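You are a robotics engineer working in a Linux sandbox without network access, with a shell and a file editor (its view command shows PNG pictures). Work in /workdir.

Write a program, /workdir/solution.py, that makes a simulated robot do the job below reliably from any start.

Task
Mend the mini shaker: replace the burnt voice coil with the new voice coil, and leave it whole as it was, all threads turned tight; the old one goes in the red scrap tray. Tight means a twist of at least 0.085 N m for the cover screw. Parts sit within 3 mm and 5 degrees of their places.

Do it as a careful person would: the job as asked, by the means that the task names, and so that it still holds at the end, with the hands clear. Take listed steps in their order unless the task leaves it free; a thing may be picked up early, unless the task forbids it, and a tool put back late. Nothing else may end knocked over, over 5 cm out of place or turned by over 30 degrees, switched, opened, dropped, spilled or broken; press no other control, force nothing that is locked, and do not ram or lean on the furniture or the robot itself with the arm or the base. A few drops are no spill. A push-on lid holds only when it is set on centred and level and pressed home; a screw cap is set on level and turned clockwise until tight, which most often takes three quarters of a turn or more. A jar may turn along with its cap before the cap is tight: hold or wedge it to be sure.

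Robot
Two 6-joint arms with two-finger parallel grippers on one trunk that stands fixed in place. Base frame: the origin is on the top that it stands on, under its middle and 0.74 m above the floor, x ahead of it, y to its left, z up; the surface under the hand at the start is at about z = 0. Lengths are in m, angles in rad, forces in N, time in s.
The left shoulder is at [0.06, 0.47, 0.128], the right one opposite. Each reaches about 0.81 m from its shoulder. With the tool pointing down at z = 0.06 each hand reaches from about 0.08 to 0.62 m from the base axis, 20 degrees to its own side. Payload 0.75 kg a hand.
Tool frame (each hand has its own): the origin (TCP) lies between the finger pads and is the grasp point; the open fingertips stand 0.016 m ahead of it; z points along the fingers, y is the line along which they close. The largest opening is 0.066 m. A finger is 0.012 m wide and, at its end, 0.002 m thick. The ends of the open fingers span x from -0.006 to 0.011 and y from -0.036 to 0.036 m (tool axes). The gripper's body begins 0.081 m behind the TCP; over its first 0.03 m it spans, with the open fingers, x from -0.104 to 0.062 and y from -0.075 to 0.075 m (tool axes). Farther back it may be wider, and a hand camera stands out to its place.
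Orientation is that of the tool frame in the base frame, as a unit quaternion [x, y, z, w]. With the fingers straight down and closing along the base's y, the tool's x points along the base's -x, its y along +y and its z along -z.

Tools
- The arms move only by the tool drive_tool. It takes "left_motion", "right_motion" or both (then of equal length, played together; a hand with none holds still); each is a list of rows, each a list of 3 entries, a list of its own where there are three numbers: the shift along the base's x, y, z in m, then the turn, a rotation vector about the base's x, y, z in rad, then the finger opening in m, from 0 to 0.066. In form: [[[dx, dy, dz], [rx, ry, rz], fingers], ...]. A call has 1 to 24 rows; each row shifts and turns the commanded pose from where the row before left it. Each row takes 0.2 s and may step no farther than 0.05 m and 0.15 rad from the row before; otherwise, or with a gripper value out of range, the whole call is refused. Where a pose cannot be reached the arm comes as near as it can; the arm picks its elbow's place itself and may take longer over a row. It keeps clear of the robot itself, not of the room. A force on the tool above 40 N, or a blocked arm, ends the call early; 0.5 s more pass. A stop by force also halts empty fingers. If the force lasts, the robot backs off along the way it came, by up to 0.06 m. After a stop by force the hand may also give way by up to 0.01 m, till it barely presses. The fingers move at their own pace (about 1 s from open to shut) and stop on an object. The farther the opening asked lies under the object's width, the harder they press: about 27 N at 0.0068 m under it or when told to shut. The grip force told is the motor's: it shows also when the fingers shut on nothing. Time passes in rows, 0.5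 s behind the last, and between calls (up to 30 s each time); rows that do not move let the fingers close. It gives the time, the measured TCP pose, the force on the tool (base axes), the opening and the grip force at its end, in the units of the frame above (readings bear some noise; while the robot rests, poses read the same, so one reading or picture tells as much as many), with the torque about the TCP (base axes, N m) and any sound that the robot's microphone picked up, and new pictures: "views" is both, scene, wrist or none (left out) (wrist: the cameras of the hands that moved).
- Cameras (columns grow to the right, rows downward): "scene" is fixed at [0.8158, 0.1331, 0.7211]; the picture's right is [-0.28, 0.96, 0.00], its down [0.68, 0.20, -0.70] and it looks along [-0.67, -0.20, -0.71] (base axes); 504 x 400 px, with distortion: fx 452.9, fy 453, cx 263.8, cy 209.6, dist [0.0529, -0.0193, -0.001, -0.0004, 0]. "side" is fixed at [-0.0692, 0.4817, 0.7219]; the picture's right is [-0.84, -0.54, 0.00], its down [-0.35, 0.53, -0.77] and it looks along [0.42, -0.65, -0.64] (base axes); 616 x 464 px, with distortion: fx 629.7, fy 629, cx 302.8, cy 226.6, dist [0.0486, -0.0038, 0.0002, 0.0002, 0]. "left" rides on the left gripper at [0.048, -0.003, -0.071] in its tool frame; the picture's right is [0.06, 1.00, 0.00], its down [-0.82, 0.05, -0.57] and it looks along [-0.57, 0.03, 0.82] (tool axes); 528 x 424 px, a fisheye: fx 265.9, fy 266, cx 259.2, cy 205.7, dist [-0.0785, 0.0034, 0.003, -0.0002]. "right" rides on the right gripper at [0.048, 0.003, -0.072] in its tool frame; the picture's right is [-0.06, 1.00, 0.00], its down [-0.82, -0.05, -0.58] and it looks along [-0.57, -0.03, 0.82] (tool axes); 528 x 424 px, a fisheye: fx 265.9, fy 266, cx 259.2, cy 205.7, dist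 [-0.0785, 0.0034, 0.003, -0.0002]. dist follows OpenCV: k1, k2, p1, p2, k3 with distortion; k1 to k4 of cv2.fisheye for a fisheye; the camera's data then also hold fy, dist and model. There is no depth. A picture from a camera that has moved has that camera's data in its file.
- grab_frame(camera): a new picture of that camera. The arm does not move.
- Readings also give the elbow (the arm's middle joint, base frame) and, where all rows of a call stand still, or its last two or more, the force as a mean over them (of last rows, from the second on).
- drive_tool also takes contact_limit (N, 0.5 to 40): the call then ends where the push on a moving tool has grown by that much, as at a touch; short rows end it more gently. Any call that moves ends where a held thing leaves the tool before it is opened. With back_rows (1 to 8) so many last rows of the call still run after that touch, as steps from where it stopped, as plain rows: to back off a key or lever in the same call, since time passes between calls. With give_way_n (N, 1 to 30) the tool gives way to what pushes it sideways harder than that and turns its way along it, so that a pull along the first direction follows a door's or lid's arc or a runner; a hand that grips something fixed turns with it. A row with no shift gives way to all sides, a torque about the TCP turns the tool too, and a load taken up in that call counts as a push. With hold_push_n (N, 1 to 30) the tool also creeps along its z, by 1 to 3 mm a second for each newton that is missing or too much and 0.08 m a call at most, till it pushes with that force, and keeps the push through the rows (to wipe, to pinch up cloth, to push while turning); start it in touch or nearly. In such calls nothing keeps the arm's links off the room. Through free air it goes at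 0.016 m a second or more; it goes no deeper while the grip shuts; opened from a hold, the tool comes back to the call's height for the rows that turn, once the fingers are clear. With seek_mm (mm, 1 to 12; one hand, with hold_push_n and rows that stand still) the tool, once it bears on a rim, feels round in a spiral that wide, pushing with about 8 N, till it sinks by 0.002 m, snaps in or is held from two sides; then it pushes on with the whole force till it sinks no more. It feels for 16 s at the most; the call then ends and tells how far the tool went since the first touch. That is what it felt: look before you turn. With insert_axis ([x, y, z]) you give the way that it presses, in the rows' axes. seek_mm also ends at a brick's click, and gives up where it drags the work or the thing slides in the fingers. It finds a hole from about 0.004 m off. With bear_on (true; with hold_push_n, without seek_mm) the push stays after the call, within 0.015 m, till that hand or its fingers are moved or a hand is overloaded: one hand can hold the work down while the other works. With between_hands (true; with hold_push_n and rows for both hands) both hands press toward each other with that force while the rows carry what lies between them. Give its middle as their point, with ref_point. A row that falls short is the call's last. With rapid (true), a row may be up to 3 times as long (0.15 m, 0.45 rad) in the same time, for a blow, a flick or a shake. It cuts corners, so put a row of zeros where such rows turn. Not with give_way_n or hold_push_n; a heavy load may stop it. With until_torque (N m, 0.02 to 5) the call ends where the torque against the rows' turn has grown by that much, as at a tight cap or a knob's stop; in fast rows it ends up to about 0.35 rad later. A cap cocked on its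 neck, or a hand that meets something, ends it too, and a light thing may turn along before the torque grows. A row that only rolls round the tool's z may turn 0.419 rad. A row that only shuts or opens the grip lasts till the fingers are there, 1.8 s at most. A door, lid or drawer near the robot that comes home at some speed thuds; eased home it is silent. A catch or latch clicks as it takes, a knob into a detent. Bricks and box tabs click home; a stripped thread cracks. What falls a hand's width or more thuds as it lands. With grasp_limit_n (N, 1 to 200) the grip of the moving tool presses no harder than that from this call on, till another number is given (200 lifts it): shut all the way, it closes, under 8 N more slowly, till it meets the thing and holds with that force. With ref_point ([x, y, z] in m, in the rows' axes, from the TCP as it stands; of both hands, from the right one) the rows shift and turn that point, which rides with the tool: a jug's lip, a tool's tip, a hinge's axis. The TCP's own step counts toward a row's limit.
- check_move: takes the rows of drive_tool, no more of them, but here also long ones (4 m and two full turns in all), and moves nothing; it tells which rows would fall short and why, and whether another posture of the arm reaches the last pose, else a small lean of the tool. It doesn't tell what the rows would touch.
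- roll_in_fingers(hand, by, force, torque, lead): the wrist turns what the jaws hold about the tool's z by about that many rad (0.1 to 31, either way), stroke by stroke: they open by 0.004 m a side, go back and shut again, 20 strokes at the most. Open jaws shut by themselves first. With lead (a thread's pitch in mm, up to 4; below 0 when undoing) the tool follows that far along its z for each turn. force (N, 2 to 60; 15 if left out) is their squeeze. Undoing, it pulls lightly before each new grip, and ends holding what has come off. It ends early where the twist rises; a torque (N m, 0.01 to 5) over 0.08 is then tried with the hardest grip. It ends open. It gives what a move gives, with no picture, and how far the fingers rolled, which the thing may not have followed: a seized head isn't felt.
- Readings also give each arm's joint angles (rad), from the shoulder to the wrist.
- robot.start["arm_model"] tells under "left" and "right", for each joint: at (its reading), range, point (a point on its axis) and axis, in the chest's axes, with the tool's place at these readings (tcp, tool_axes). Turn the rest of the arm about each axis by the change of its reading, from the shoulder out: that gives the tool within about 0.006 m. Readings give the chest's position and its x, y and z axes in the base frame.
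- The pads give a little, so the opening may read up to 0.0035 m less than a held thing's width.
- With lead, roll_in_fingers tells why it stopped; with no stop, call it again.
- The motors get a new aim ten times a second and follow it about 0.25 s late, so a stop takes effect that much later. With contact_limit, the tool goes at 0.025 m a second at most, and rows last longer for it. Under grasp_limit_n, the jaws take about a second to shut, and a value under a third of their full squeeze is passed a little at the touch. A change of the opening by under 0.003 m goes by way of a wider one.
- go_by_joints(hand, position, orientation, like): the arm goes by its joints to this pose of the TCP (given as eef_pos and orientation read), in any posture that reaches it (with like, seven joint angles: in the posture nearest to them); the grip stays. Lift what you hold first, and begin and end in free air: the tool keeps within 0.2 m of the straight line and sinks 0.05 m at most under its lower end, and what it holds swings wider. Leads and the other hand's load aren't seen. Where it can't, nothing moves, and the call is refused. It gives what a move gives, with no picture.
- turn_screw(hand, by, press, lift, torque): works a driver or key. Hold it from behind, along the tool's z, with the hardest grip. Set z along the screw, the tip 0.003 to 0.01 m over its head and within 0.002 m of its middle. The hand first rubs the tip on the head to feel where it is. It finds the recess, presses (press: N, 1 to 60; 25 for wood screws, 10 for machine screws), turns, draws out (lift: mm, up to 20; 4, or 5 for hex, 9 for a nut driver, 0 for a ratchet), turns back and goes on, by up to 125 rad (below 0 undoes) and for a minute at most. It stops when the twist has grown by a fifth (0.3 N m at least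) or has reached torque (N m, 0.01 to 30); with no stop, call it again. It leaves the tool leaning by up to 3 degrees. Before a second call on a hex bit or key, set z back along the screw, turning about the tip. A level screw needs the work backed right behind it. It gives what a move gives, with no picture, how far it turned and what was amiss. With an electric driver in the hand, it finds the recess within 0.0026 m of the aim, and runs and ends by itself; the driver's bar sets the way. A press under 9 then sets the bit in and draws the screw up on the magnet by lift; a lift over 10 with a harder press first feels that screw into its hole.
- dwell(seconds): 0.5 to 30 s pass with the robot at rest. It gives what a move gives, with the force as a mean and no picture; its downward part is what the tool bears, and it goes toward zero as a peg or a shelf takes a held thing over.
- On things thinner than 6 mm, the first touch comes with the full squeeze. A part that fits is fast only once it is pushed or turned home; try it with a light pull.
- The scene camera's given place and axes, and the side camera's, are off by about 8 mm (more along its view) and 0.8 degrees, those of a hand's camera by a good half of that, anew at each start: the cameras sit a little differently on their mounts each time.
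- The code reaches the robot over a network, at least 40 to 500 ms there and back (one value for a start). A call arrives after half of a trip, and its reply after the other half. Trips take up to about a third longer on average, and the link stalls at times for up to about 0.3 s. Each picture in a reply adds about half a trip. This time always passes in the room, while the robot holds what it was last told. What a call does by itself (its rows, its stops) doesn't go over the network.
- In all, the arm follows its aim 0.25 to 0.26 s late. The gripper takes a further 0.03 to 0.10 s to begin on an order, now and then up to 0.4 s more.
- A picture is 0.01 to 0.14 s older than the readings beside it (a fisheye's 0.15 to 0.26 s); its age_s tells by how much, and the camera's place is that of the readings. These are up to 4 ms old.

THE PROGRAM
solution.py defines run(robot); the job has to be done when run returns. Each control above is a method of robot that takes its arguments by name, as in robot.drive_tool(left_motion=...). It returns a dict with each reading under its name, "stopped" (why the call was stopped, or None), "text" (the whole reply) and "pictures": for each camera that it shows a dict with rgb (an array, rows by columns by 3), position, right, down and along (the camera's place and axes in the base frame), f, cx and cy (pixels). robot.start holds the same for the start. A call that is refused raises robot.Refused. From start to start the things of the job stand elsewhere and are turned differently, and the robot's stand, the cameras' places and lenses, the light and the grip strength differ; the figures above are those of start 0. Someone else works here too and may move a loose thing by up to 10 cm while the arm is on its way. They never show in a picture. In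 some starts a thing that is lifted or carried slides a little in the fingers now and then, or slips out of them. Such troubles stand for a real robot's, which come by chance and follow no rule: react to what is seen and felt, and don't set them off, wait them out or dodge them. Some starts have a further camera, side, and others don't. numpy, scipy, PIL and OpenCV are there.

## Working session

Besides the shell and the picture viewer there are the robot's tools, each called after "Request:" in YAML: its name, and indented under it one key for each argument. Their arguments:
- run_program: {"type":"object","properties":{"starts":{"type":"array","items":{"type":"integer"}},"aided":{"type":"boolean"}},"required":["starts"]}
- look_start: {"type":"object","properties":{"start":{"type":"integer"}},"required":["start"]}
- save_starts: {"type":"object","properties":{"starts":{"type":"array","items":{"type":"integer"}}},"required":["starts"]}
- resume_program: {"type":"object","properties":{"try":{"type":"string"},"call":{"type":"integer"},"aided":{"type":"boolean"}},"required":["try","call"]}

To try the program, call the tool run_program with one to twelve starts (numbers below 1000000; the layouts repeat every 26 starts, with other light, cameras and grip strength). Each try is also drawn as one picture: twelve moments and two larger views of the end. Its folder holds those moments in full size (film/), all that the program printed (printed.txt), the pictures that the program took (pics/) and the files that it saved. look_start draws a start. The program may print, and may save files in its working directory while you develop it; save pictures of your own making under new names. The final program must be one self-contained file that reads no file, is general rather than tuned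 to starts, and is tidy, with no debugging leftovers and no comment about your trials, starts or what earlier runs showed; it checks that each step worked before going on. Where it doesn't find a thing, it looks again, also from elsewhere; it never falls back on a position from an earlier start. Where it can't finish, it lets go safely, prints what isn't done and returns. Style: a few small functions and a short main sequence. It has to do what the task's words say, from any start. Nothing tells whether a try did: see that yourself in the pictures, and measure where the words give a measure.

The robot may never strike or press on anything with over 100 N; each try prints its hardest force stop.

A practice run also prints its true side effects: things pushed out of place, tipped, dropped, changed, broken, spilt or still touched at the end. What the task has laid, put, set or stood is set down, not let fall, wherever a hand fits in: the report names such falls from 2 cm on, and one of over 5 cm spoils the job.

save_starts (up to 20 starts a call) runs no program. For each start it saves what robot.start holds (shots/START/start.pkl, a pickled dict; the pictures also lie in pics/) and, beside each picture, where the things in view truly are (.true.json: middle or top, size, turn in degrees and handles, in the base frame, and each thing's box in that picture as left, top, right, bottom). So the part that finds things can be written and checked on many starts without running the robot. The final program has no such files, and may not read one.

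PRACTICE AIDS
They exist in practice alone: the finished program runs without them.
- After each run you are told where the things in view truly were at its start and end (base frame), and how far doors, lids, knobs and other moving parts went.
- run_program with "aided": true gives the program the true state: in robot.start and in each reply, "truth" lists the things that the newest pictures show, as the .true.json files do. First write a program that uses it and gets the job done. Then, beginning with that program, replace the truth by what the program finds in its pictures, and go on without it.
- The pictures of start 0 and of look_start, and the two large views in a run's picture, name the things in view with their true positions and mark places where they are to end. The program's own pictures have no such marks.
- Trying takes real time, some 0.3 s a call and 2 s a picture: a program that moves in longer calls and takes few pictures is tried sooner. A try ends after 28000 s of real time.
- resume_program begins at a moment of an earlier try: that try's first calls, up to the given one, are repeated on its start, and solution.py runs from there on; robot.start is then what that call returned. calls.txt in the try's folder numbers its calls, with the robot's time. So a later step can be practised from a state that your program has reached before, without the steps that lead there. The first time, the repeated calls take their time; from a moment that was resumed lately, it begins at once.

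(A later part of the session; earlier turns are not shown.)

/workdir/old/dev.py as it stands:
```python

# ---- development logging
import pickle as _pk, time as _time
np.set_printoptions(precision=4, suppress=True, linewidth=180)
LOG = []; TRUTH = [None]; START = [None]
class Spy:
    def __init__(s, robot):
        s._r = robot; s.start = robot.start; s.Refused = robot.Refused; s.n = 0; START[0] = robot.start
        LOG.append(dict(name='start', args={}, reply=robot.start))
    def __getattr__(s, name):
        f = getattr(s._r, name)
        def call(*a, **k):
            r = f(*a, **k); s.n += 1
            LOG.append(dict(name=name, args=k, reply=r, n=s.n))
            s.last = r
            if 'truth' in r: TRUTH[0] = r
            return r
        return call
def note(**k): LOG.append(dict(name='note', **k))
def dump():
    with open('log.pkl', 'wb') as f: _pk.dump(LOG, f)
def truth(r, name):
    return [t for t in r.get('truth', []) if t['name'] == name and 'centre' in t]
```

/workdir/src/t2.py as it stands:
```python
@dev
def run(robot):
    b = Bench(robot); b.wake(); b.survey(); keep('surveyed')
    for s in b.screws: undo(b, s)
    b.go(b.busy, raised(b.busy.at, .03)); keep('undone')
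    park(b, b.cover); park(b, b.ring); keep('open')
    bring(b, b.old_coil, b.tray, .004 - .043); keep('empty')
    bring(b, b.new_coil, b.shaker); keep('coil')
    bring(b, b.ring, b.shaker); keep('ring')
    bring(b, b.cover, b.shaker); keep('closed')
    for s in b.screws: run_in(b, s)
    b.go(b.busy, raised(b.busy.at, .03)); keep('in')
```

```bash
cd /workdir && cat src/models.py src/hand.py
```

```text
# ---------------------------------------------------------------- the things of the job

WHITE, PALE, BLACK, VOID = (.85, .85, .85), (.45, .5, .45), (.19, .18, .19), (.05, .05, .05)
SLATE, NAVY, STEEL, GREY = (.3, .36, .43), (.11, .16, .18), (.78, .76, .74), (.48, .5, .5)
BRASS, DULL_BRASS, COPPER, DULL_COPPER = (.8, .63, .23), (.47, .34, .08), (.86, .58, .24), (.42, .22, .05)
BURNT, SOOT, RED = (.2, .15, .13), (.1, .08, .06), (.62, .26, .22)
ORANGE, DULL_ORANGE, WOOD, DULL_WOOD = (.75, .38, .15), (.5, .22, .07), (.88, .8, .58), (.6, .52, .33)
FOUND, SURE = 0.6, 0.7  # the share of a thing's edges that must show where it is expected, and anywhere else
SCREW_X, DOWEL_Y, HEAD_TOP, KEY_TIP, SIDES = 0.044, 0.041, 0.0805, 0.008, (1, -1)

# The shaker's parts are modelled where they sit in it: z from the bench up, x along the line of the screws.
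BODY = [Slab(0, 0, 0.0601, 0.0601, 0, 0.0083, (BLACK, BLACK)),
        Drum(0, 0, 0.036, 0.008, 0.062, (SLATE, NAVY, VOID), 0.018),
        Drum(0, 0, 0.0362, 0.062, 0.067, (STEEL, NAVY, SOOT), 0.0307),
        Drum(0, 0, 0.0181, 0.008, 0.043, (VOID, VOID)), Drum(0, 0, 0.0108, 0.043, 0.058, (STEEL, VOID))]
BODY += [Drum(s * SCREW_X, 0, 0.0085, 0.008, 0.067, (SLATE, NAVY, VOID), 0.003) for s in SIDES]
BODY += [Drum(s * SCREW_X, 0, 0.0031, 0.008, 0.06, (VOID, VOID)) for s in SIDES]
BODY += [Drum(0, s * DOWEL_Y, 0.007, 0.047, 0.067, (SLATE, NAVY)) for s in SIDES]
COVER = [Drum(0, 0, 0.0361, 0.067, 0.075, (WHITE, PALE, PALE), 0.0113),
         Drum(0, 0, 0.018, 0.075, 0.091, (WHITE, WHITE, BLACK), 0.0113)]
COVER += [Drum(s * SCREW_X, 0, 0.00925, 0.067, 0.075, (WHITE, PALE)) for s in SIDES]
COVER += [Drum(0, s * DOWEL_Y, 0.0071, 0.067, 0.073, (WHITE, PALE)) for s in SIDES]
SCREW = [Drum(0, 0, 0.0048, 0.075, HEAD_TOP, (VOID, VOID)), Drum(0, 0, 0.003, 0.06, 0.075, (VOID, VOID))]
RING = [Drum(0, 0, 0.0291, 0.062, 0.0668, (BRASS, DULL_BRASS, DULL_BRASS), 0.0239),
        Drum(0, 0, 0.0101, 0.062, 0.0823, (BRASS, DULL_BRASS, SOOT), 0.0067)]
RING += [Slab(0.017, 0, 0.0075, 0.003, 0.062, 0.0665, (BRASS, DULL_BRASS), k * np.pi / 3) for k in range(6)]
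TRAY = [Slab(0, 0, 0.069, 0.054, 0, 0.004, (RED, RED))]
TRAY += [Slab(s * 0.0675, 0, 0.0025, 0.055, 0, 0.03, (RED, RED)) for s in SIDES]
TRAY += [Slab(0, s * 0.0525, 0.07, 0.0025, 0, 0.03, (RED, RED)) for s in SIDES]
KEY = [Bar(0.1008, (0.036, 0.008, 0.0092), 0.0056, ORANGE), Drum(0, 0, 0.0069, 0.073, 0.097, (ORANGE, DULL_ORANGE)),
       Drum(0, 0, 0.0027, KEY_TIP, 0.09, (VOID, VOID))]
HOLDER = [Drum(0, 0, 0.012, 0.008, 0.04, (WOOD, DULL_WOOD, DULL_WOOD), 0.004), Drum(0, 0, 0.035, 0, 0.008, (GREY, GREY))]


def coil_shape(light, dull, stem):
    return [Drum(0, 0, 0.0162, 0.0455, 0.058, (light, dull)), Drum(0, 0, 0.0145, 0.043, 0.0625, (light, light)),
            Drum(0, 0, 0.0059, 0.0625, 0.103, (light, stem))]


def warm(least, most):
    """A test for the strong colours between two hues, where 0 is red and 1 is yellow."""
    def test(rgb):
        red, green, blue = np.moveaxis(rgb, -1, 0)
        hue = (green - blue) / np.maximum(red - blue, 1e-3)
        return (hue > least) & (hue < most) & (red - blue > 0.25 * (red + blue + 0.1))
    return test


def dark(rgb):
    return (rgb.max(-1) < 0.45) & (rgb[..., 0] < rgb[..., 1] + 0.1)


def white(rgb):
    return (rgb.min(-1) > 0.62) & (rgb[..., 1] < 1.07 * np.maximum(rgb[..., 0], rgb[..., 2]))


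class Placed:
    """A frame that rides on its carrier: a hand, a thing, or (None) the bench."""

    def __init__(self, local=None, carrier=None):
        self.local, self.carrier = local, carrier

    @property
    def at(self):
        if self.local is None or self.carrier is None:
            return self.local
        return None if self.carrier.at is None else self.carrier.at @ self.local

    def on(self, carrier):
        """Its frame within that of the carrier, if it rides on that; else None."""
        if self is carrier:
            return np.eye(4)
        if self.carrier is carrier:
            return self.local
        below = self.carrier.on(carrier) if isinstance(self.carrier, Placed) else None
        return None if below is None else below @ self.local

    def set(self, frame, carrier=None):
        self.local, self.carrier = frame if carrier is None else inv(carrier.at) @ frame, carrier


class Thing(Placed):
    """foot and top are heights in its model; it looks the same after a turn by period (0: after any turn).

    The fingers take it at the height pinch, where it is width wide. It meets its seat at gate above its place there.
    """

    def __init__(self, name, solids, colour, foot, top, period=0.0, pinch=0.0, width=0.0, gate=0.0):
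        super().__init__()
        self.name, self.solids, self.fallen, self.colour, self.period = name, solids, solids, colour, period
        self.foot, self.top, self.middle = foot, top, (foot + top) / 2
        self.pinch, self.width, self.opening, self.gate = pinch, width, width + 0.018, gate
        self.skin = np.vstack([solid.edges(UP, 0.004)[0] for solid in solids])
        self.radius = np.hypot(*self.skin[:, :2].T).max()
        self.stances = [upright(-UP * foot, yaw) for yaw in np.arange(0, period - 0.01, np.pi / 12)] or [pose(-UP * foot)]

    def point(self, height=None):
        """The point of its axis at that height, or its middle."""
        return apply(self.at, UP * (self.middle if height is None else height))

    @property
    def tilt(self):
        return np.arccos(np.clip(self.at[2, 2], -1, 1))


def voice_coil(name, light, dull, colour):
    coil = Thing(name, coil_shape(light, dull, dull), colour, 0.043, 0.103, pinch=0.085, width=0.0107, gate=0.019)
    coil.fallen = coil_shape(light, dull, light)
    lying = pose(UP * 0.0123, rot([0, 1.795, 0])) @ pose(-UP * 0.0735)
    coil.stances += [upright((0, 0, 0), yaw) @ lying for yaw in np.arange(24) * np.pi / 12]
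    return coil


def patches(view, colour):
    """The convex outlines of the picture's patches of a colour, singly and in close groups."""
    mask, hulls = colour(cv2.blur(view.rgb, (3, 3))) & ~view.hidden, {}
    for spread in (1, 7):
        labels = ndimage.label(ndimage.binary_dilation(mask, iterations=spread))[0] * mask
        for label, pixels in ndimage.value_indices(labels, ignore_value=0).items():
            hull = cv2.convexHull(np.float32(pixels[::-1]).T.copy())
            if cv2.contourArea(hull) > 60:
                hulls[hull.tobytes()] = hull
    return hulls.values()


def guesses(view, thing):
    """Poses in which the thing, standing on the bench, would just cover a patch of its colour; the best first."""
    skin = np.vstack([solid.edges(UP, 0.006)[0] for solid in thing.solids if thing.colour(np.array(solid.tones[0]))])
    found = []

    def middle(hull):
        moments = cv2.moments(hull)
        return view.on_level(np.array([moments["m10"], moments["m01"]]) / max(moments["m00"], 1), skin[:, 2].mean() - thing.foot)

    for patch in patches(view, thing.colour):
        for stance in thing.stances:
            frame = pose(middle(patch) * [1, 1, 0]) @ stance
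            for _ in range(3):
                drawn = cv2.convexHull(np.float32(view.project(apply(frame, skin))))
                frame = pose(middle(patch) - middle(drawn)) @ frame
            common = cv2.intersectConvexConvex(patch, drawn)[0]
            found.append((common / (cv2.contourArea(patch) + cv2.contourArea(drawn) - common), frame))
    return [frame for overlap, frame in sorted(found, key=lambda entry: -entry[0]) if overlap > 0.55]


# ---------------------------------------------------------------- one hand

WIDE = 0.066
FIRM, STRETCH = 0.565, 0.602  # how far the wrist is taken from the shoulder for fine work, and at most
FINGER = np.array([[.03, .05, -.028], [.01718, .0212, -.0285], [.00853, .00033, .01647], [-.00131, -.00008, .01544],
                   [-.02719, .00722, -.05456]])  # a shut finger's outline as the camera sees it, in the tool frame
GIRTH = np.array([[-.0165, -.002, .009, .003], [.028, -.018, .018, .022], [.055, -.028, .03, .05], [.058, -.028, .07, .075],
                  [.079, -.028, .07, .075], [.081, -.104, .07, .075]])  # behind the TCP: least x, most x, a finger's thickness
PAD = np.array([0.003, 0.0, 0.009])  # the point between the pads that is put on a thing
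ROLL = np.eye(6)[5]
PLAY = np.array([0.001, 0.0115, 0.006, 0.0, 0.0, 0.0])  # half the joints' dead bands


class Trouble(Exception):
    pass


class Hand:
    """An arm with its camera. Poses are true ones: the readings, corrected by what the camera has seen."""

    def __init__(self, robot, side):
        self.robot, self.side = robot, side
        self.chain = Chain(robot.start, side)
        self.offsets, self.fix = np.zeros(6), np.eye(4)
        self.wrist = apply(inv(self.chain.tool), self.chain.points[4])
        self.sag, self.play, self.grip = np.zeros(6), PLAY, WIDE
        self.read(robot.start)
        self.command = self.chain.forward(self.q)
        self.mount = self.told_mount = inv(self.command) @ View(robot.start["pictures"][side]).told
        self.mounts = []  # what each picture says of the mount, until the hand is calibrated

    def read(self, reply):
        self.reply, self.width = reply, reply[self.side + "_gripper_width"]
        self.twist = reply[self.side + "_wrist_torque"][2]
        self.q = np.array(reply[self.side + "_joint angles"])[self.chain.used]
        tool, jacobian = self.chain.jacobian(self.q)
        miss = np.array(reply[self.side + "_eef_pos"]) - tool[:3, 3]
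        self.q += jacobian[:3].T @ np.linalg.solve(jacobian[:3] @ jacobian[:3].T + 0.1 * np.eye(3), miss)
        return reply

    @property
    def at(self):
        return self.fix @ self.chain.forward(self.q + self.offsets)

    @property
    def slack(self):
        """How far each joint's command is ahead of the joint, its sag aside."""
        return self.chain.inverse(self.command, self.q) - self.q - self.sag

    def heading(self, point):
        return np.arctan2(*(np.asarray(point) - self.chain.shoulder)[1::-1])

    def distance(self, point):
        return np.hypot(*(np.asarray(point) - self.chain.shoulder)[:2])

    def joints_for(self, target, seed=None, stretch=STRETCH):
        """The joint readings at which the tool is truly at target, or None if it can't get there."""
        target = inv(self.fix) @ target
        if np.linalg.norm(apply(target, self.wrist) - self.chain.shoulder) > stretch:
            return None
        if seed is None:
            seed = np.array([self.heading(target[:3, 3]) * self.chain.axes[0, 2], 0.3, 1.1, 0.0, 1.6, 0.0])
        q = self.chain.inverse(target, seed + self.offsets)
        if q is None:
            return None
        q = wrap(q - self.offsets)
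        return q if (q > self.chain.limits[:, 0] + 0.04).all() and (q < self.chain.limits[:, 1] - 0.04).all() else None

    def reaches(self, *targets, stretch=STRETCH):
        return all(self.joints_for(target, stretch=stretch) is not None for target in targets)

    def leaning(self, target, pivot=None, stretch=STRETCH):
        """Target, leant outward about pivot as little as the arm needs to get there; None if that is too much."""
        pivot = target[:3, 3] if pivot is None else pivot
        axis = rot(UP * self.heading(pivot)) @ [0, -1, 0]
        leant = (turned(target, pivot, axis * lean) for lean in np.arange(0, 0.8, 0.025))
        return next((frame for frame in leant if self.reaches(raised(frame, 0.004), frame, stretch=stretch)), None)

    def jump(self, target):
        """Goes by the joints, which also makes the commanded pose a known one."""
        self.command = target
        like = np.insert(self.joints_for(target), 2, 0.0)
        self.read(self.robot.go_by_joints(hand=self.side, position=target[:3, 3].tolist(), like=like.tolist(),
                                          orientation=Rotation.from_matrix(target[:3, :3]).as_quat().tolist()))

    def drive(self, steps, grip=None, **options):
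        self.grip = self.grip if grip is None else grip
        rows = [[step[:3].tolist(), step[3:].tolist(), float(self.grip)] for step in steps]
        reply = self.read(self.robot.drive_tool(**{self.side + "_motion": rows}, **options))
        for step in steps:
            self.command = nudge(self.command, step)
        if reply["stopped"]:
            self.command = self.chain.forward(self.q)
        return reply["stopped"]

    def send(self, aims, grip=None, **options):
        """Commands the joints along aims. Gives what stopped it, if anything."""
        frames = [self.command] + [self.chain.forward(q + self.sag) for q in aims]
        return self.drive([gap(after, before) for before, after in zip(frames, frames[1:])], grip, **options)

    def roll(self, angle, step=0.41, **options):
        count = int(np.ceil(abs(angle) / step))
        return self.drive([np.r_[0, 0, 0, self.command[:3, 2] * angle / count]] * count, **options)

    def open_to(self, grip, **options):
        self.drive([np.zeros(6)], grip, **options)
        return self.width

    def move(self, target, stride=0.03, grip=None, free=True, wiggle=True):
        """A straight move, with each joint's dead band taken up first. Through free air, it learns the joints' sag."""
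        goal = None if target is None else self.joints_for(target)
        if goal is None:
            raise Trouble(f"a place is out of the {self.side} hand's reach")
        begin, roll = self.at, ROLL * (goal - self.q)
        whole = gap(self.fix @ self.chain.forward(goal - roll + self.offsets), begin)
        count = int(1 + max(np.linalg.norm(whole[:3]) / stride, (np.linalg.norm(whole[3:]) + abs(roll[5])) / 0.11))
        path, aims, slack = [self.q], [], self.slack
        for k in range(1, count + 1):
            q = self.joints_for(nudge(begin, whole * k / count), path[-1] - roll * (k - 1) / count)
            path.append(path[-1] + (goal - path[-1]) / (count + 1 - k) if q is None else q + roll * k / count)
            change = path[-1] - path[-2]
            slack = np.where(np.abs(change) > 0.0006 / count, np.sign(change) * self.play, np.clip(slack, -self.play, self.play))
            aims += [path[0] + slack] * (k == 1) + [path[-1] + slack]
        aims += [aims[-1] + 0.03 * ROLL, aims[-1]] * wiggle
        for first in range(0, len(aims), 24):
            if self.send(aims[first:first + 24], grip):
                raise Trouble(f"the {self.side} hand was {self.reply['stopped']}")
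        if free:
            self.learn(self.q - path[0], slack)

    def learn(self, change, slack):
        """Puts the dead bands right after a move: a long one shifts them, a short one only the edge that it met."""
        moved = (np.sign(change) == np.sign(slack)) & (np.abs(change) > 0.003)
        side = np.sign(np.where(moved, slack, self.slack))
        error = self.slack - np.where(moved, slack, np.clip(self.slack, -self.play, self.play))
        if np.abs(change[1:3]).max() > 0.1:
            self.sag = self.sag + error
        else:
            self.sag, self.play = self.sag + error / 2, np.clip(self.play + side * error / 2, 0, 2 * PLAY)

    def relax(self, grip=None, rows=1):
        self.send([self.q] * rows, grip)

    def trim(self, target):
        """Takes out a small sideways miss with the wrist alone, whose joints have next to no dead band."""
        weight = np.array([1, 1, 0.1, 0.02, 0.02, 0.02])
        jacobian = self.chain.jacobian(self.q + self.offsets)[1][:, 3:] * weight[:, None]
        aim = self.q + np.r_[0, 0, 0, np.linalg.lstsq(jacobian, gap(target, self.at) * weight, rcond=None)[0]]
        self.send([aim, aim + 0.03 * ROLL, aim])
        self.sag[3:] += self.slack[3:]

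    def settle(self, target, aside=0.0004, height=0.001, tries=7):
        for _ in range(tries):
            miss = gap(target, self.at)
            if abs(miss[2]) > height or np.hypot(*miss[:2]) > 0.003 or np.linalg.norm(miss[3:]) > 0.02:
                self.move(target, 0.01)
            elif np.hypot(*miss[:2]) > aside or np.abs(self.slack).max() > 0.005:
                self.trim(target)
            else:
                break

    def lower(self, target, give=0.002):
        """Sinks towards target in short steps, till it trails by give or is well past. Gives the height that is left."""
        left = lambda: self.at[2, 3] - target[2, 3]
        for height in np.arange(left() - give, -0.008, -give):
            self.move(raised(target, height), free=False, wiggle=False)
            if left() - height > give:
                break
        return left()

    def fingers(self, opening=None):
        """The two fingers' outlines in the tool frame."""
        half = FINGER + [0, (self.width if opening is None else opening) / 2, 0]
        return [half * [1, sign, 1] for sign in (-1, 1)]

    def look(self):
        view = View(self.robot.grab_frame(camera=self.side)["pictures"][self.side])
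        self.q = self.chain.inverse(view.told @ inv(self.told_mount), self.q)
        if self.mounts is not None:
            self.mounts.append(self.find_mount(view))
            self.mount = max(self.mounts, key=lambda found: found[1])[0]
        return self.mask(view)

    def mask(self, view):
        """Gives the picture its true pose, and marks what the fingers hide."""
        view.frame = self.at @ self.mount
        cover = np.zeros(view.hidden.shape, np.uint8)
        for finger, edge in zip(self.fingers(), (-99, 999)):
            line = np.vstack([np.linspace(a, b, 8) for a, b in zip(finger, finger[1:])])
            line = view.pixels(apply(inv(self.mount), line))
            corners = np.vstack([line, [line[-1, 0], 999], [edge, 999], [edge, line[0, 1]]])
            cv2.fillPoly(cover, [np.round(corners).astype(np.int32)], 1)
        view.hidden |= ndimage.binary_dilation(cover, iterations=2)
        return view

    def find_mount(self, view):
        """Where the camera truly sits on the hand, from the open fingers' edges; and the share of them found."""
        runs = [(1, 0.15, 0.92, 14), (2, 0.18, 0.82, 10), (3, 0.04, 0.7, 18)]
        points, along = [], []
        for finger, sign in zip(self.fingers(), (-1, 1)):
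            for k, begin, end, count in runs:
                points.append(finger[k] + np.linspace(begin, end, count)[:, None] * (finger[k + 1] - finger[k]))
                along.append(np.tile(sign * unit(finger[k + 1] - finger[k]), (count, 1)))
        points, along, step = np.vstack(points), np.vstack(along), np.zeros(6)
        seen = lambda step, points: view.pixels(apply(inv(nudge(self.told_mount, step)), points))
        for reach in (32, 20, 12, 6, 3, 2):
            pixels = seen(step, points)
            normals = unit(seen(step, points + 1e-4 * along) - pixels)[:, ::-1] * [1, -1]
            offset, strength = find_edges(view, pixels, normals, np.full((len(points), 3), -0.4), reach)
            misfit = lambda step: np.r_[(((seen(step, points) - pixels) * normals).sum(1) - offset) * (strength > 0.4),
                                        step / np.repeat([0.004, 0.005], 3) * 0.15]
            result = least_squares(misfit, step, loss="cauchy", f_scale=max(0.4, reach / 5), x_scale=1e-3)
            step = result.x
        return nudge(self.told_mount, step), np.mean((strength > 0.4) & (np.abs(result.fun[:-6]) < 0.7))

    def calibrate(self, sightings, anchor):
        """Finds the joints' offsets from sightings (joint readings, pose in the camera's axes) of one level thing.

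        With an anchor, the hand's poses are then reckoned so that the thing stands there. Gives the thing's pose.
        """
        middle, sightings = pose(UP * 0.06), [(q, self.mount @ seen) for q, seen in sightings]
        spot = lambda values: upright([values[6], values[7], 0], values[8])

        def misfit(values):
            misses = [gap(self.chain.forward(q + values[:6]) @ seen @ middle, spot(values) @ middle) for q, seen in sightings]
            return np.r_[(misses / np.repeat([0.0007, 0.006], 3)).ravel(), values[:6] / 0.03]

        first = self.chain.forward(sightings[0][0]) @ sightings[0][1]
        values = least_squares(misfit, np.r_[self.offsets, first[:2, 3], yaw_of(first)], loss="soft_l1", x_scale=0.01).x
        self.offsets = values[:6]
        self.fix = np.eye(4) if anchor is None else anchor @ inv(spot(values))
        return self.fix @ spot(values)
```

```bash
cd /workdir && cat src/bench.py src/carry.py
```

```text
# ---------------------------------------------------------------- finding things and getting about

ROUGH = np.array([0.012, 0.012, 0.012, 0.06, 0.06, 0.15])  # how far off a pose may be before a picture is fitted
FRESH = np.array([0.005, 0.005, 0.005, 0.02, 0.02, 0.08])
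CLOSE = np.array([0.0015, 0.0015, 0.0007, 0.003, 0.003, 0.02])
SLID = np.array([0.004, 0.0007, 0.003, 0.02, 0.06, 0.03])  # likewise, in the fingers and in the tool's axes
SLANTED = np.array([0.005, 0.005, 0.005, 0.12, 0.12, 0.12])  # likewise, for a thing that doesn't stand upright
OVER = 0.14  # at this height an empty hand passes over everything
LOOKOUTS = [(0.2, 0.4), (0.2, 0.13), (0.29, 0.1), (0.37, 0.13), (0.36, 0.34)]  # for the left hand; the first is also its rest
GROUND = np.moveaxis(np.mgrid[0.05:0.48:0.005, -0.5:0.5:0.005, 0:1][..., 0], 0, -1)


def vantage(hand, point, distance, swing=0.0, pitch=0.0):
    """A tool pose from which the hand's camera has the point in plain view."""
    back = hand.mount[:3, 3] + max(distance, OVER + 0.073 - point[2]) * np.array([-0.26, 0, 0.966])
    return hand.leaning(hanging(point, hand.heading(point) + swing, pitch) @ pose(-back), point)


def lookout(hand, x, y):
    return hanging([x, y * np.sign(hand.chain.shoulder[1]), 0.25])


def bare_mat(view):
    """Which cells of GROUND show as bare mat."""
    pixels = view.project(GROUND)
    shade = view.sample(pixels, cv2.blur(view.rgb, (3, 3))) / MAT
    plain = (shade.max(-1) < 1.13 * shade.min(-1)) & (shade[..., 1] > 0.45)
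    return view.shows(pixels) & (plain | (view.sample(pixels, view.glare.astype(np.float32)) > 0.5))


class Bench:
    """The two hands, and what they have seen of the things."""

    def __init__(self, robot):
        self.right, self.left = self.hands = [Hand(robot, side) for side in ("right", "left")]
        self.shaker = Thing("shaker", BODY, dark, 0.0, 0.076, np.pi)
        self.cover = Thing("cover", COVER, white, 0.067, 0.091, np.pi, pinch=0.0855, width=0.0355, gate=0.016)
        self.ring = Thing("flexure ring", RING, warm(0.62, 0.95), 0.062, 0.0823, np.pi / 3, 0.077, 0.0181, gate=0.041)
        self.old_coil = voice_coil("burnt coil", BURNT, SOOT, dark)
        self.new_coil = voice_coil("new coil", COPPER, DULL_COPPER, warm(0.15, 0.9))
        self.tray = Thing("scrap tray", TRAY, warm(-0.3, 0.2), 0.0, 0.03, np.pi)
        self.key = Thing("hex key", KEY, warm(0.2, 0.6), 0.0, 0.11, np.pi, pinch=0.1005, width=0.0148, gate=0.032)
        self.holder = Thing("key's holder", HOLDER, None, 0.0, 0.04)
        self.screws = [Thing("cover screw", SCREW, dark, 0.06, HEAD_TOP) for _ in SIDES]
        for part in (self.cover, self.ring, self.old_coil):
            part.local, part.carrier = np.eye(4), self.shaker
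        for screw, side in zip(self.screws, SIDES):
            screw.local, screw.carrier = pose([side * SCREW_X, 0, 0]), self.cover
        self.holder.local, self.holder.carrier = np.eye(4), self.key
        self.things = [self.shaker, self.cover, self.ring, self.old_coil, self.new_coil, self.tray, self.key,
                       self.holder] + self.screws
        self.busy, self.bare = None, None

    def fit(self, view, thing, frame, spread, axes=np.eye(3)):
        """The thing's pose near frame as the picture has it, and the share of its edges that show there."""
        camera, solids, riders, others = inv(view.frame), thing.fallen if frame[2, 2] < 0.5 else thing.solids, [], []
        for other in self.things:
            if other is self.cover and other.carrier is thing:
                solids = solids + other.solids
            elif other.on(thing) is not None:
                riders += [(other.solids, other.on(thing))] * (other is not thing)
            elif other.at is not None:
                others.append((other.solids, camera @ other.at))
        if frame[2, 2] < 0.9 and thing.carrier is None:
            spread = np.maximum(spread, SLANTED)
        centre = inv(frame) @ pose(apply(frame, UP * thing.middle), axes)
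        fitted, share = fit_pose(view, solids, camera @ frame, spread, centre, riders, others)
        return view.frame @ fitted, share

    def track(self, view, thing, spread=FRESH, axes=np.eye(3)):
        """Whether the thing shows about where it was; if so, its pose is put right."""
        frame, share = self.fit(view, thing, thing.at, spread, axes)
        if share > FOUND:
            thing.set(frame, thing.carrier)
        return share > FOUND

    def spot(self, view, thing, spread=FRESH):
        """Whether the thing shows anywhere in the picture; if so, its pose is put right."""
        frames = [frame for frame in guesses(view, thing) if self.plausible(view, thing, frame)]
        frame, share = max((self.fit(view, thing, frame, spread) for frame in frames[:6]), key=lambda fit: fit[1], default=(None, 0))
        if share > FOUND / 2:
            frame, share = self.fit(view, thing, frame, spread)
        if share > SURE:
            if thing.period and thing.at is not None:
                frame = frame @ upright((0, 0, 0), thing.period * round((yaw_of(thing.at) - yaw_of(frame)) / thing.period))
            thing.set(frame)
        return share > SURE

    def plausible(self, view, thing, frame):
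        """Whether the thing, at frame, would be on the working part of the bench and in plain view."""
        point, others = apply(frame, UP * thing.middle), [(other.solids, inv(view.frame) @ other.at) for other in self.around(thing)]
        return 0.03 < point[0] < 0.52 and abs(point[1]) < 0.6 and min(hand.distance(point) for hand in self.hands) > 0.14 \
            and unit(view.frame[:3, 3] - point)[2] > 0.6 and view.shows(view.project(apply(frame, thing.skin))).mean() > 0.75 \
            and np.isinf(trace(others, unit(apply(inv(view.frame), [point])))[0][0])

    def around(self, carrier):
        """The things of known place that neither are the carrier nor ride on it."""
        return [thing for thing in self.things if thing.at is not None and thing.on(carrier) is None]

    def held(self, hand):
        return next((thing for thing in self.things if thing.carrier is hand), None)

    def clear(self, tool, opening, taken):
        """Whether a gripper at that pose keeps off the bench and off everything but the thing that it takes."""
        points = np.vstack([apply(thing.at, thing.skin) for thing in self.around(taken)] + [GROUND.reshape(-1, 3) - 0.002 * UP])
        x, y, z = apply(inv(tool), points).T
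        least, most, thick = (np.interp(-z, GIRTH[:, 0], column) for column in GIRTH.T[1:])
        beyond = np.abs(y) - opening / 2
        return not np.any((z < 0.018) & (z > -0.15) & (x > least - 0.003) & (x < most + 0.003) & (beyond < thick + 0.003)
                          & ((beyond > -0.012) | (z < -0.05)))

    def go(self, hand, target, grip=None):
        """Takes the hand to target, over whatever stands in the way and with the other hand at rest."""
        if self.busy not in (None, hand):
            self.rest(self.busy)
        self.busy = hand
        if target is None:
            raise Trouble(f"a place is out of the {hand.side} hand's reach")
        step = gap(target, hand.at)
        if np.hypot(*step[:2]) > 0.012 or np.linalg.norm(step[3:]) > 0.2:
            height = self.headroom(hand, target)
            for frame, opening in ((hand.at, None), (target, grip)):
                if frame[2, 3] < height - 0.003:
                    hand.move(hand.leaning(raised(frame, height - frame[2, 3])), grip=opening, wiggle=False)
        hand.move(target, grip=grip)

    def rest(self, hand):
        self.busy = hand
        self.go(hand, lookout(hand, *LOOKOUTS[0]))
        self.busy = None

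    def headroom(self, hand, target):
        """How high the tool has to pass on its way to target."""
        held = self.held(hand)
        if held is None:
            return OVER
        way, top = np.linspace(hand.at[:2, 3], target[:2, 3], 20), 0.04
        for thing in self.around(hand):
            if np.linalg.norm(way - thing.point()[:2], axis=1).min() < thing.radius + 0.1:
                top = max(top, thing.point(thing.top)[2])
        return top + 0.02 + max(hand.at[2, 3] - apply(held.at, held.skin)[:, 2].min(), 0.017)

    def views(self, hands):
        """Pictures from each lookout of these hands in turn."""
        for hand in hands:
            for place in LOOKOUTS:
                self.go(hand, lookout(hand, *place), WIDE)
                yield hand.look()

    def nearest(self, thing):
        return sorted(self.hands, key=lambda hand: hand.distance(thing.point()))

    def inspect(self, thing, hand):
        """A close picture that shows the thing where it was, or near there; None if there is none."""
        for swing in (0.0, 0.9, -0.9, 0.0):
            self.go(hand, vantage(hand, thing.point(thing.top), 0.12 + thing.radius / 2, swing), WIDE)
            view = hand.look()
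            if self.track(view, thing):
                return view
            self.spot(view, thing)
        return None

    def find(self, thing, hand=None):
        """Gets a good look at the thing, seeking it over the bench if it isn't where it was."""
        lookouts = self.views(self.hands if thing.at is None else self.nearest(thing))
        while thing.at is None or not self.inspect(thing, hand or self.nearest(thing)[0]):
            if not any(self.spot(view, thing) for view in lookouts):
                raise Trouble(f"the {thing.name} can't be found")

    def survey(self):
        """Looks over the whole bench, for the loose things and for bare mat."""
        self.bare, missing = np.zeros(GROUND.shape[:2], bool), [self.key, self.tray, self.new_coil]
        for view in self.views(self.hands):
            self.bare |= bare_mat(view)
            missing = [thing for thing in missing if not self.spot(view, thing)]

    def wake(self):
        """Finds the shaker, and each hand's own errors from pictures of it."""
        for hand in self.hands:
            hand.jump(lookout(hand, *LOOKOUTS[0]))
        if not any(self.spot(view, self.shaker, ROUGH) for view in self.views(self.hands)):
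            raise Trouble("the shaker can't be found")
        anchor = None
        for hand in self.nearest(self.shaker):
            anchor = self.calibrate(hand, anchor)

    def calibrate(self, hand, anchor):
        sightings = []
        for stand in [(0.25, 0, 0), (0.26, 0, 0.5), (0.19, 1.2, 0), (0.19, -1.2, 0), (0.16, 0, 0)] * 2:
            self.go(hand, vantage(hand, self.shaker.point(0.07), *stand), WIDE)
            view = hand.look()
            if (sightings and self.track(view, self.shaker, 2 * FRESH)) or self.spot(view, self.shaker, ROUGH):
                sightings.append((hand.q, inv(view.frame) @ self.shaker.at))
                self.shaker.set(hand.calibrate(sightings, anchor))
            if len(sightings) == 5:
                hand.mounts = None
                return self.shaker.at
        raise Trouble(f"the {hand.side} hand's camera can't make out the shaker")


# ---------------------------------------------------------------- carrying

LIFT, HOVER = 0.052, 0.035  # straight up by these, any part is clear of its seat, and the fingers of any part
SWINGS = np.array([0.0, 0.5, -0.5, 1.0, -1.0, 1.6, -1.6, 2.2, -2.2, 2.8, -2.8])
SPIRAL = [np.zeros(3)] * 2 + [rot(UP * 2.4 * k) @ [0.0005 * np.sqrt(k), 0, 0] for k in range(2, 10)]


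def gripping(thing, frame, yaw, pitch):
    """The tool's pose in which the fingers have the thing, standing at frame."""
    return hanging(apply(frame, UP * thing.pinch), yaw, pitch) @ pose(-PAD)


def plan(bench, thing, goal, keep_yaw):
    """The hand, its yaw and pitch for taking the thing to goal, and by how much it turns on the way; or None."""
    def workable(frame, yaw):
        tool = gripping(thing, frame, yaw, pitch)
        return hand.reaches(raised(tool, LIFT)) and hand.reaches(tool, stretch=stretch) and bench.clear(tool, thing.opening, thing)

    for stretch, pitch in [(FIRM, pitch) for pitch in np.arange(5) / 10] + [(STRETCH, pitch) for pitch in np.arange(8) / 10]:
        for hand in sorted(bench.hands, key=lambda hand: max(hand.distance(goal[:3, 3]), hand.distance(thing.point()))):
            begin, end = hand.heading(thing.point()), hand.heading(goal[:3, 3])
            turns = [yaw_of(goal) - yaw_of(thing.at)] if keep_yaw else end - begin + SWINGS
            for yaw in begin + SWINGS:
                for turn in turns if workable(thing.at, yaw) else ():
                    if workable(goal, yaw + turn):
                        return hand, yaw, pitch, turn
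    return None


def check_hold(bench, hand):
    """Looks at how the held thing sits in the fingers. Gives that picture."""
    thing, view = bench.held(hand), hand.look()
    if hand.width < thing.width - 0.004 or not any(bench.track(view, thing, wider * SLID, hand.at[:3, :3]) for wider in (1, 3)):
        raise Trouble(f"the {thing.name} has slipped in the fingers")
    return view


def pick(bench, hand, thing, tool):
    """Takes the thing and lifts it clear; tool gives the hand's pose for wherever the thing is."""
    bench.go(hand, raised(tool(), HOVER), thing.opening)
    if not bench.track(hand.look(), thing.carrier or thing):
        raise Trouble(f"the {thing.name} has been moved")
    hand.move(raised(tool(), 0.004), 0.01)
    hand.settle(tool(), 0.001, 0.0012)
    if abs(hand.open_to(0.0) - thing.width) > 0.003:
        raise Trouble(f"the fingers missed the {thing.name}")
    thing.set(thing.at, hand)
    thing.local[1, 3] -= apply(thing.local, UP * thing.pinch)[1]
    taken = hand.at
    hand.move(raised(taken, 0.02), 0.004, free=False, wiggle=False)
    hand.move(raised(taken, LIFT), 0.01)
    check_hold(bench, hand)


def sink(bench, thing, place):
    """Lowers the held thing onto its place. Where it is held up, it is lifted and tried a little aside."""
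    hand, base, gate = thing.carrier, place.carrier, thing.gate if place.carrier in (bench.shaker, bench.holder) else 0.004
    aim = lambda height, aside=np.zeros(3): pose(aside + UP * height) @ place.at @ inv(thing.local)

    def look(spread):
        view = check_hold(bench, hand)
        if base and not bench.track(view, base, spread):
            raise Trouble(f"the {base.name} has been moved")

    bench.go(hand, aim(LIFT))
    look(FRESH)
    for aside in SPIRAL:
        hand.move(aim(gate + 0.007, aside), 0.01)
        look(CLOSE)
        hand.move(aim(gate + 0.003, aside), 0.01)
        hand.settle(aim(gate + 0.003, aside), 0.0005, 0.002)
        hand.lower(aim(0, aside))
        hand.relax()
        look(CLOSE)
        miss = gap(thing.at, place.at)
        if miss[2] < (0.0025 if gate > 0.004 else 0.008):
            return
        gate = min(gate, miss[2] + 0.001)
    raise Trouble(f"the {thing.name} won't go into its place")


def release(bench, hand):
    """Lets go of what is held and draws the hand back."""
    thing = bench.held(hand)
    thing.set(thing.at)
    hand.relax(thing.opening)
    hand.move(raised(hand.at, HOVER), 0.01)


def put(bench, thing, place):
    hand = thing.carrier
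    sink(bench, thing, place)
    release(bench, hand)
    if not sits(bench, hand.look(), thing, place):
        raise Trouble(f"the {thing.name} doesn't sit right")


def sits(bench, view, thing, place):
    """Whether the picture shows the thing in its place; if so, it rides on that from now on."""
    if not (bench.track(view, thing) and (place.carrier is None or bench.track(view, place.carrier))):
        return False
    miss = gap(thing.at @ pose(UP * thing.middle), place.at @ pose(UP * thing.middle))
    if place.carrier is bench.shaker:
        if np.linalg.norm(miss[:3]) > 0.003 or thing.tilt > 0.06 or (thing.period and abs(miss[5]) > 0.06):
            return False
        thing.local, thing.carrier = place.local, place.carrier
    return np.linalg.norm(miss[:3]) < 0.02


def free_spots(bench, thing, hands):
    """Poses for the thing on bare mat, with room around them and within reach of all these hands; the nearest first."""
    away = lambda point: np.linalg.norm(GROUND[..., :2] - point[:2], axis=-1)
    room = ndimage.distance_transform_edt(bench.bare) * 0.005
    for other in bench.around(thing):
        room = np.minimum(room, away(other.point()) - other.radius - 0.02)
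    cost = away(thing.point()) + 4 * np.maximum(thing.radius + 0.035 - room, 0)
    for hand in hands:
        cost += 3 * np.maximum(np.abs(away(hand.chain.shoulder) - 0.39) - 0.13, 0)
    cost[(room < thing.radius + 0.005) | (np.abs(GROUND[..., 0] - 0.28) > 0.14)] = np.inf
    while np.isfinite(cost).any():
        point = GROUND.reshape(-1, 3)[cost.argmin()]
        cost[away(point) < 0.04] = np.inf
        yield pose(point - UP * thing.foot)


def transfer(bench, thing, place, keep_yaw=False):
    """Takes the thing to its place with one hand. Gives False if neither hand can."""
    way = plan(bench, thing, place.at, keep_yaw)
    if way is None:
        return False
    hand, yaw, pitch, turn = way
    place = Placed(place.local @ upright((0, 0, 0), yaw_of(thing.at) + turn - yaw_of(place.at)), place.carrier)
    for wanted in filter(None, (place.carrier, thing.carrier or thing)):
        bench.find(wanted, hand)
    pick(bench, hand, thing, lambda: gripping(thing, thing.at, yaw, pitch))
    put(bench, thing, place)
    return True


def park(bench, thing, hands=None):
    """Sets the thing aside on the mat."""
    if not any(transfer(bench, thing, Placed(spot)) for spot in free_spots(bench, thing, hands or bench.nearest(thing)[:1])):
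        raise Trouble(f"there is no room for the {thing.name}")


def bring(bench, thing, base, height=0.0):
    """Puts the thing into its seat in the shaker, or into the tray; by way of the mat, if it has to change hands."""
    place = Placed(pose(UP * height), base)
    if not transfer(bench, thing, place, bool(thing.period)):
        park(bench, thing, bench.hands)
        if not transfer(bench, thing, place, bool(thing.period)):
            raise Trouble(f"the {base.name} is out of reach")
```

```bash
cd /workdir && cat src/screws.py src/dev.py t2.py
```

```text
# ---------------------------------------------------------------- the screws

STROKE, STROKES, LEAD, LOOSE, ASTRIDE = 5.4, 16, 0.001, 0.005, 0.018
ALONG = np.array([0.0003, 0.0003, 0.003, 0.001, 0.001, 0.001])  # how far off a screw's pose may be
SWEEP, TIGHT = 0.8, 0.2


def rise(screw):
    return screw.local[2, 3]


def astride(hand, screw, yaw):
    """The tool's pose with the fingertips beside the screw's head."""
    tips = screw.point(0.0777 - rise(screw) / 2)
    return hand.leaning(hanging(tips, yaw) @ pose([-0.0012, 0, -0.016]), tips, FIRM)


def approach(bench, screw):
    hand = bench.nearest(screw)[0]
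    bench.find(bench.shaker, hand)
    bench.go(hand, raised(astride(hand, screw, hand.heading(screw.point())), 0.015), ASTRIDE)
    hand.relax()
    return hand


def face(hand, swing):
    """Rolls the open fingers till they are turned by swing from the arm's heading."""
    angle = wrap(yaw_of(hand.at) - hand.heading(hand.at[:3, 3])) - swing
    if abs(angle) > 0.01 and hand.roll(angle, until_torque=0.25):
        raise Trouble("the fingers caught on the shaker")


def gauge(bench, hand, screw):
    """How far the screw stands out, as seen from over the middle of the shaker."""
    outward = np.arctan2(*(screw.point() - bench.shaker.point())[1::-1])
    face(hand, np.clip(wrap(outward - hand.heading(screw.point())), -STROKE / 2, STROKE / 2))
    view = hand.look()
    if not bench.track(view, bench.shaker, np.array([1, 1, 0.2, 0.2, 0.2, 1]) * FRESH):
        raise Trouble("the shaker has been moved")
    fits = [bench.fit(view, screw, raised(screw.at, height - rise(screw)), ALONG) for height in (0.001, 0.003, 0.005)]
    frame, share = max(fits, key=lambda fit: fit[1])
    if share < FOUND:
        raise Trouble("a cover screw isn't in its hole")
    screw.local[2, 3] = (inv(bench.cover.at) @ frame)[2, 3]
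    return rise(screw)


def stroke(hand, screw, angle):
    """Turns the screw with the fingertips. Gives whether they had it throughout."""
    face(hand, angle / 2)
    hand.settle(astride(hand, screw, hand.heading(screw.point()) + angle / 2), 0.0008, 0.0012 + max(rise(screw), 0) / 3)
    if 0.006 < hand.open_to(0.0) < 0.011:
        hand.roll(angle)
    held = 0.006 < hand.width < 0.011
    hand.open_to(ASTRIDE)
    return held


def undo(bench, screw):
    hand, spare = approach(bench, screw), 3
    for _ in range(STROKES):
        loose = gauge(bench, hand, screw) > LOOSE
        spare -= stroke(hand, screw, -STROKE) and loose
        if not spare:
            return
    raise Trouble("a cover screw won't come undone")


def run_in(bench, screw):
    hand, before = approach(bench, screw), np.inf
    for _ in range(STROKES):
        height = gauge(bench, hand, screw)
        if height < 0.0002 or before - 0.00015 < height < 0.0008:
            return
        before = height if stroke(hand, screw, min(STROKE, 2 * np.pi * height / LEAD + 1)) else np.inf
    raise Trouble("a cover screw won't go in")


def over_head(hand, hold, screw, height, swing):
    """The tool's pose, with the key at hold in it, that has the key upright and its tip that high over the screw."""
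    head = screw.point(HEAD_TOP)
    tool = pose(head + UP * (height - KEY_TIP)) @ inv(hold)
    return turned(tool, head, UP * (hand.heading(head) + swing - yaw_of(tool)))


def take_key(bench):
    """Takes the key, pitched so that its tip is in the camera's view and both screws are within reach."""
    key = bench.key
    bench.find(key)
    hand = bench.nearest(key)[0]
    yaw = lambda: hand.heading(key.point()) + wrap(yaw_of(key.at) - hand.heading(key.point()), np.pi)
    for stretch, pitch in [(stretch, pitch) for stretch in (FIRM, STRETCH) for pitch in np.arange(0.45, 0.8, 0.05)]:
        hold = inv(gripping(key, key.at, yaw(), pitch)) @ key.at
        if hand.reaches(*(over_head(hand, hold, screw, 0.004, SWEEP) for screw in bench.screws), stretch=stretch):
            bench.holder.set(key.at)
            return pick(bench, hand, key, lambda: gripping(key, key.at, yaw(), pitch))
    raise Trouble("the screws are out of the key's reach")


def tighten(bench, screw):
    """Sets the key lightly on the head and swings it clockwise, till it has dropped in and the twist is there."""
    key, hand = bench.key, bench.key.carrier
    aim = lambda height, swing, aside=np.zeros(3): pose(aside) @ over_head(hand, key.local, screw, height, swing)
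    tip = lambda: key.point(KEY_TIP)[2] - screw.point(HEAD_TOP)[2]
    bench.go(hand, aim(0.02, SWEEP))
    for aside in SPIRAL:
        for height, spread in ((0.012, FRESH), (0.004, CLOSE)):
            hand.move(aim(height, SWEEP, aside), 0.01)
            if not bench.track(check_hold(bench, hand), bench.shaker, spread):
                raise Trouble("the shaker has been moved")
        hand.settle(aim(0.002, SWEEP, aside), 0.0005, 0.0015)
        for swing in np.linspace(SWEEP, -SWEEP, 21):
            hand.move(aim(tip() - 0.0015, swing, aside), free=False, wiggle=False)
            if hand.twist > TIGHT:
                break
        done = hand.twist > TIGHT and tip() < -0.002
        hand.move(aim(tip(), swing + 0.08), free=False, wiggle=False)
        hand.move(aim(0.012, swing + 0.08), 0.004, free=False)
        if done:
            return
    raise Trouble("the key won't take hold in a cover screw")


# ---- development logging
import pickle as _pk, time as _time, traceback as _tb
np.set_printoptions(precision=2, suppress=True, linewidth=180)
LOG = []; DEV = {}
def say(*a):
    r = DEV.get('spy')
    with open('say.txt', 'a') as f: print('[%d %.0f]' % (r.n, r.t) if r else '', *a, file=f)
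def mm(g): return np.r_[g[:3]*1e3, np.degrees(g[3:])].round(1)
class Spy:
    def __init__(s, robot):
        s._r = robot; s.start = robot.start; s.Refused = robot.Refused; s.n = 0; s.t = 0; s.truth = robot.start.get('truth', []); DEV['spy'] = s
    def __getattr__(s, name):
        f = getattr(s._r, name)
        def call(*a, **k):
            s.n += 1; r = f(*a, **k); s.t = r.get('time', s.t)
            LOG.append(dict(name=name, args=k, n=s.n, reply={x: y for x, y in r.items() if x != 'pictures'}))
            if r.get('truth'): s.truth = r['truth']
            if r.get('stopped'): say('STOPPED', r['stopped'])
            snd = [l for l in r.get('text', '').split('\n') if 'sound' in l.lower() or 'heard' in l.lower()]
            if snd: say('SOUND', snd)
            return r
        return call
def truth(name): return [(np.round(np.array(t['centre'])*1e3).tolist(), t['yaw'], t['tilt']) for t in DEV['spy'].truth if t['name'] == name and 'centre' in t]
def _snap(b): return [(t.at if isinstance(t.carrier, Hand) else t.local, b.things.index(t.carrier) if isinstance(t.carrier, Thing) else None) for t in b.things]
_look = Hand.look
def _looked(self, *a, **k):
    v = _look(self, *a, **k); v.n = DEV['spy'].n + DEV.get('base', 0)
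    LOG.append(dict(name='look', n=v.n, side=self.side, at=self.at, mount=self.mount, width=self.width, things=_snap(DEV['bench']))); v.entry = LOG[-1]; return v
Hand.look = _looked
_drive = Hand.drive
def _driven(self, steps, grip=None, **k):
    import sys; f = sys._getframe(1); who = []
    while f and len(who) < 4: who.append(f.f_code.co_name); f = f.f_back
    r = _drive(self, steps, grip, **k)
    LOG[-1].update(side=self.side, at=self.at, slack=self.slack, sag=self.sag.copy(), q=self.q.copy(), who=[w for w in who if w != 'send'], things=_snap(DEV['bench']), N=DEV['spy'].n + DEV.get('base', 0)); return r
Hand.drive = _driven
_fit = Bench.fit
def _fitted(self, view, thing, frame, spread, *a, **k):
    f, share = _fit(self, view, thing, frame, spread, *a, **k); m = pose(UP * thing.middle)
    LOG.append(dict(name='fit', n=view.n, thing=self.things.index(thing), axes=a, before=frame, after=f, share=share, spread=spread, view=view.frame, things=_snap(self)))
    say('  fit', thing.name, '%.2f' % share, 'at', (apply(f, UP*thing.middle)*1e3).round(1), 'yaw %.0f tilt %.1f' % (np.degrees(yaw_of(f)), np.degrees(np.arccos(min(1, f[2,2])))), 'moved', mm(gap(f @ m, frame @ m)))
    return f, share
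Bench.fit = _fitted
_init = Bench.__init__
def _inited(self, robot): DEV['bench'] = self; _init(self, robot)
Bench.__init__ = _inited
def keep(tag):
    b = DEV['bench']; robots = [h.robot for h in b.hands]; replies = [h.reply for h in b.hands]
    for h in b.hands: h.robot = None; h.reply = {x: y for x, y in h.reply.items() if x != 'pictures'}
    objs = b.hands + b.things
    enc = lambda v: ('ref', objs.index(v)) if any(v is o for o in objs) else v
    st = dict(objs=[{k: enc(v) for k, v in o.__dict__.items() if k not in ('robot', 'chain', 'solids', 'fallen', 'skin', 'colour', 'stances')} for o in objs],
              bench={k: enc(v) for k, v in b.__dict__.items() if k in ('busy', 'bare')}, start={k: v for k, v in DEV['start'].items() if k != 'truth'}, n=DEV['spy'].n + DEV.get('base', 0))
    _pk.dump(st, open(f'state_{tag}.pkl', 'wb')); say('KEPT', tag, st['n'])
    for h, r, p in zip(b.hands, robots, replies): h.robot, h.reply = r, p
def back(robot, path):
    st = _pk.load(open(path, 'rb')); robot.start = DEV['start'] = st['start']; b = Bench(robot); objs = b.hands + b.things; DEV['base'] = st['n']
    dec = lambda v: objs[v[1]] if isinstance(v, tuple) and len(v) == 2 and isinstance(v[0], str) and v[0] == 'ref' else v
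    for o, d in zip(objs, st['objs']): o.__dict__.update({k: dec(v) for k, v in d.items() if k not in ('foot', 'top', 'radius', 'pinch', 'middle', 'gate', 'opening') and not (k == 'width' and isinstance(o, Thing))})
    b.__dict__.update({k: dec(v) for k, v in st['bench'].items()})
    return b
def dev(main):
    def run(robot):
        DEV['start'] = robot.start; t0 = _time.process_time()
        try: main(Spy(robot))
        except Exception: say(_tb.format_exc()); print(_tb.format_exc()[-600:])
        finally:
            say('END cpu %.0f' % (_time.process_time() - t0)); _pk.dump(LOG, open('log.pkl', 'wb'))
    return run
def _wrap(name):
    f = globals().get(name)
    if f is None: return
    def g(*a, **k):
        r = f(*a, **k); say(name, *[x.name for x in a if isinstance(x, Thing)], '->', r if name != 'plan' or r is None else (r[0].side, np.round(r[1:], 2))); return r
    globals()[name] = g
for _n in ('plan', 'gauge', 'sits', 'pick', 'sink', 'tighten'): _wrap(_n)
_lower = Hand.lower
def _lowered(self, target, *a, **k):
    r = _lower(self, target, *a, **k); say('lowered, miss', mm(gap(self.at, target))); return r
Hand.lower = _loweredcat: t2.py: No such file or directory
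```

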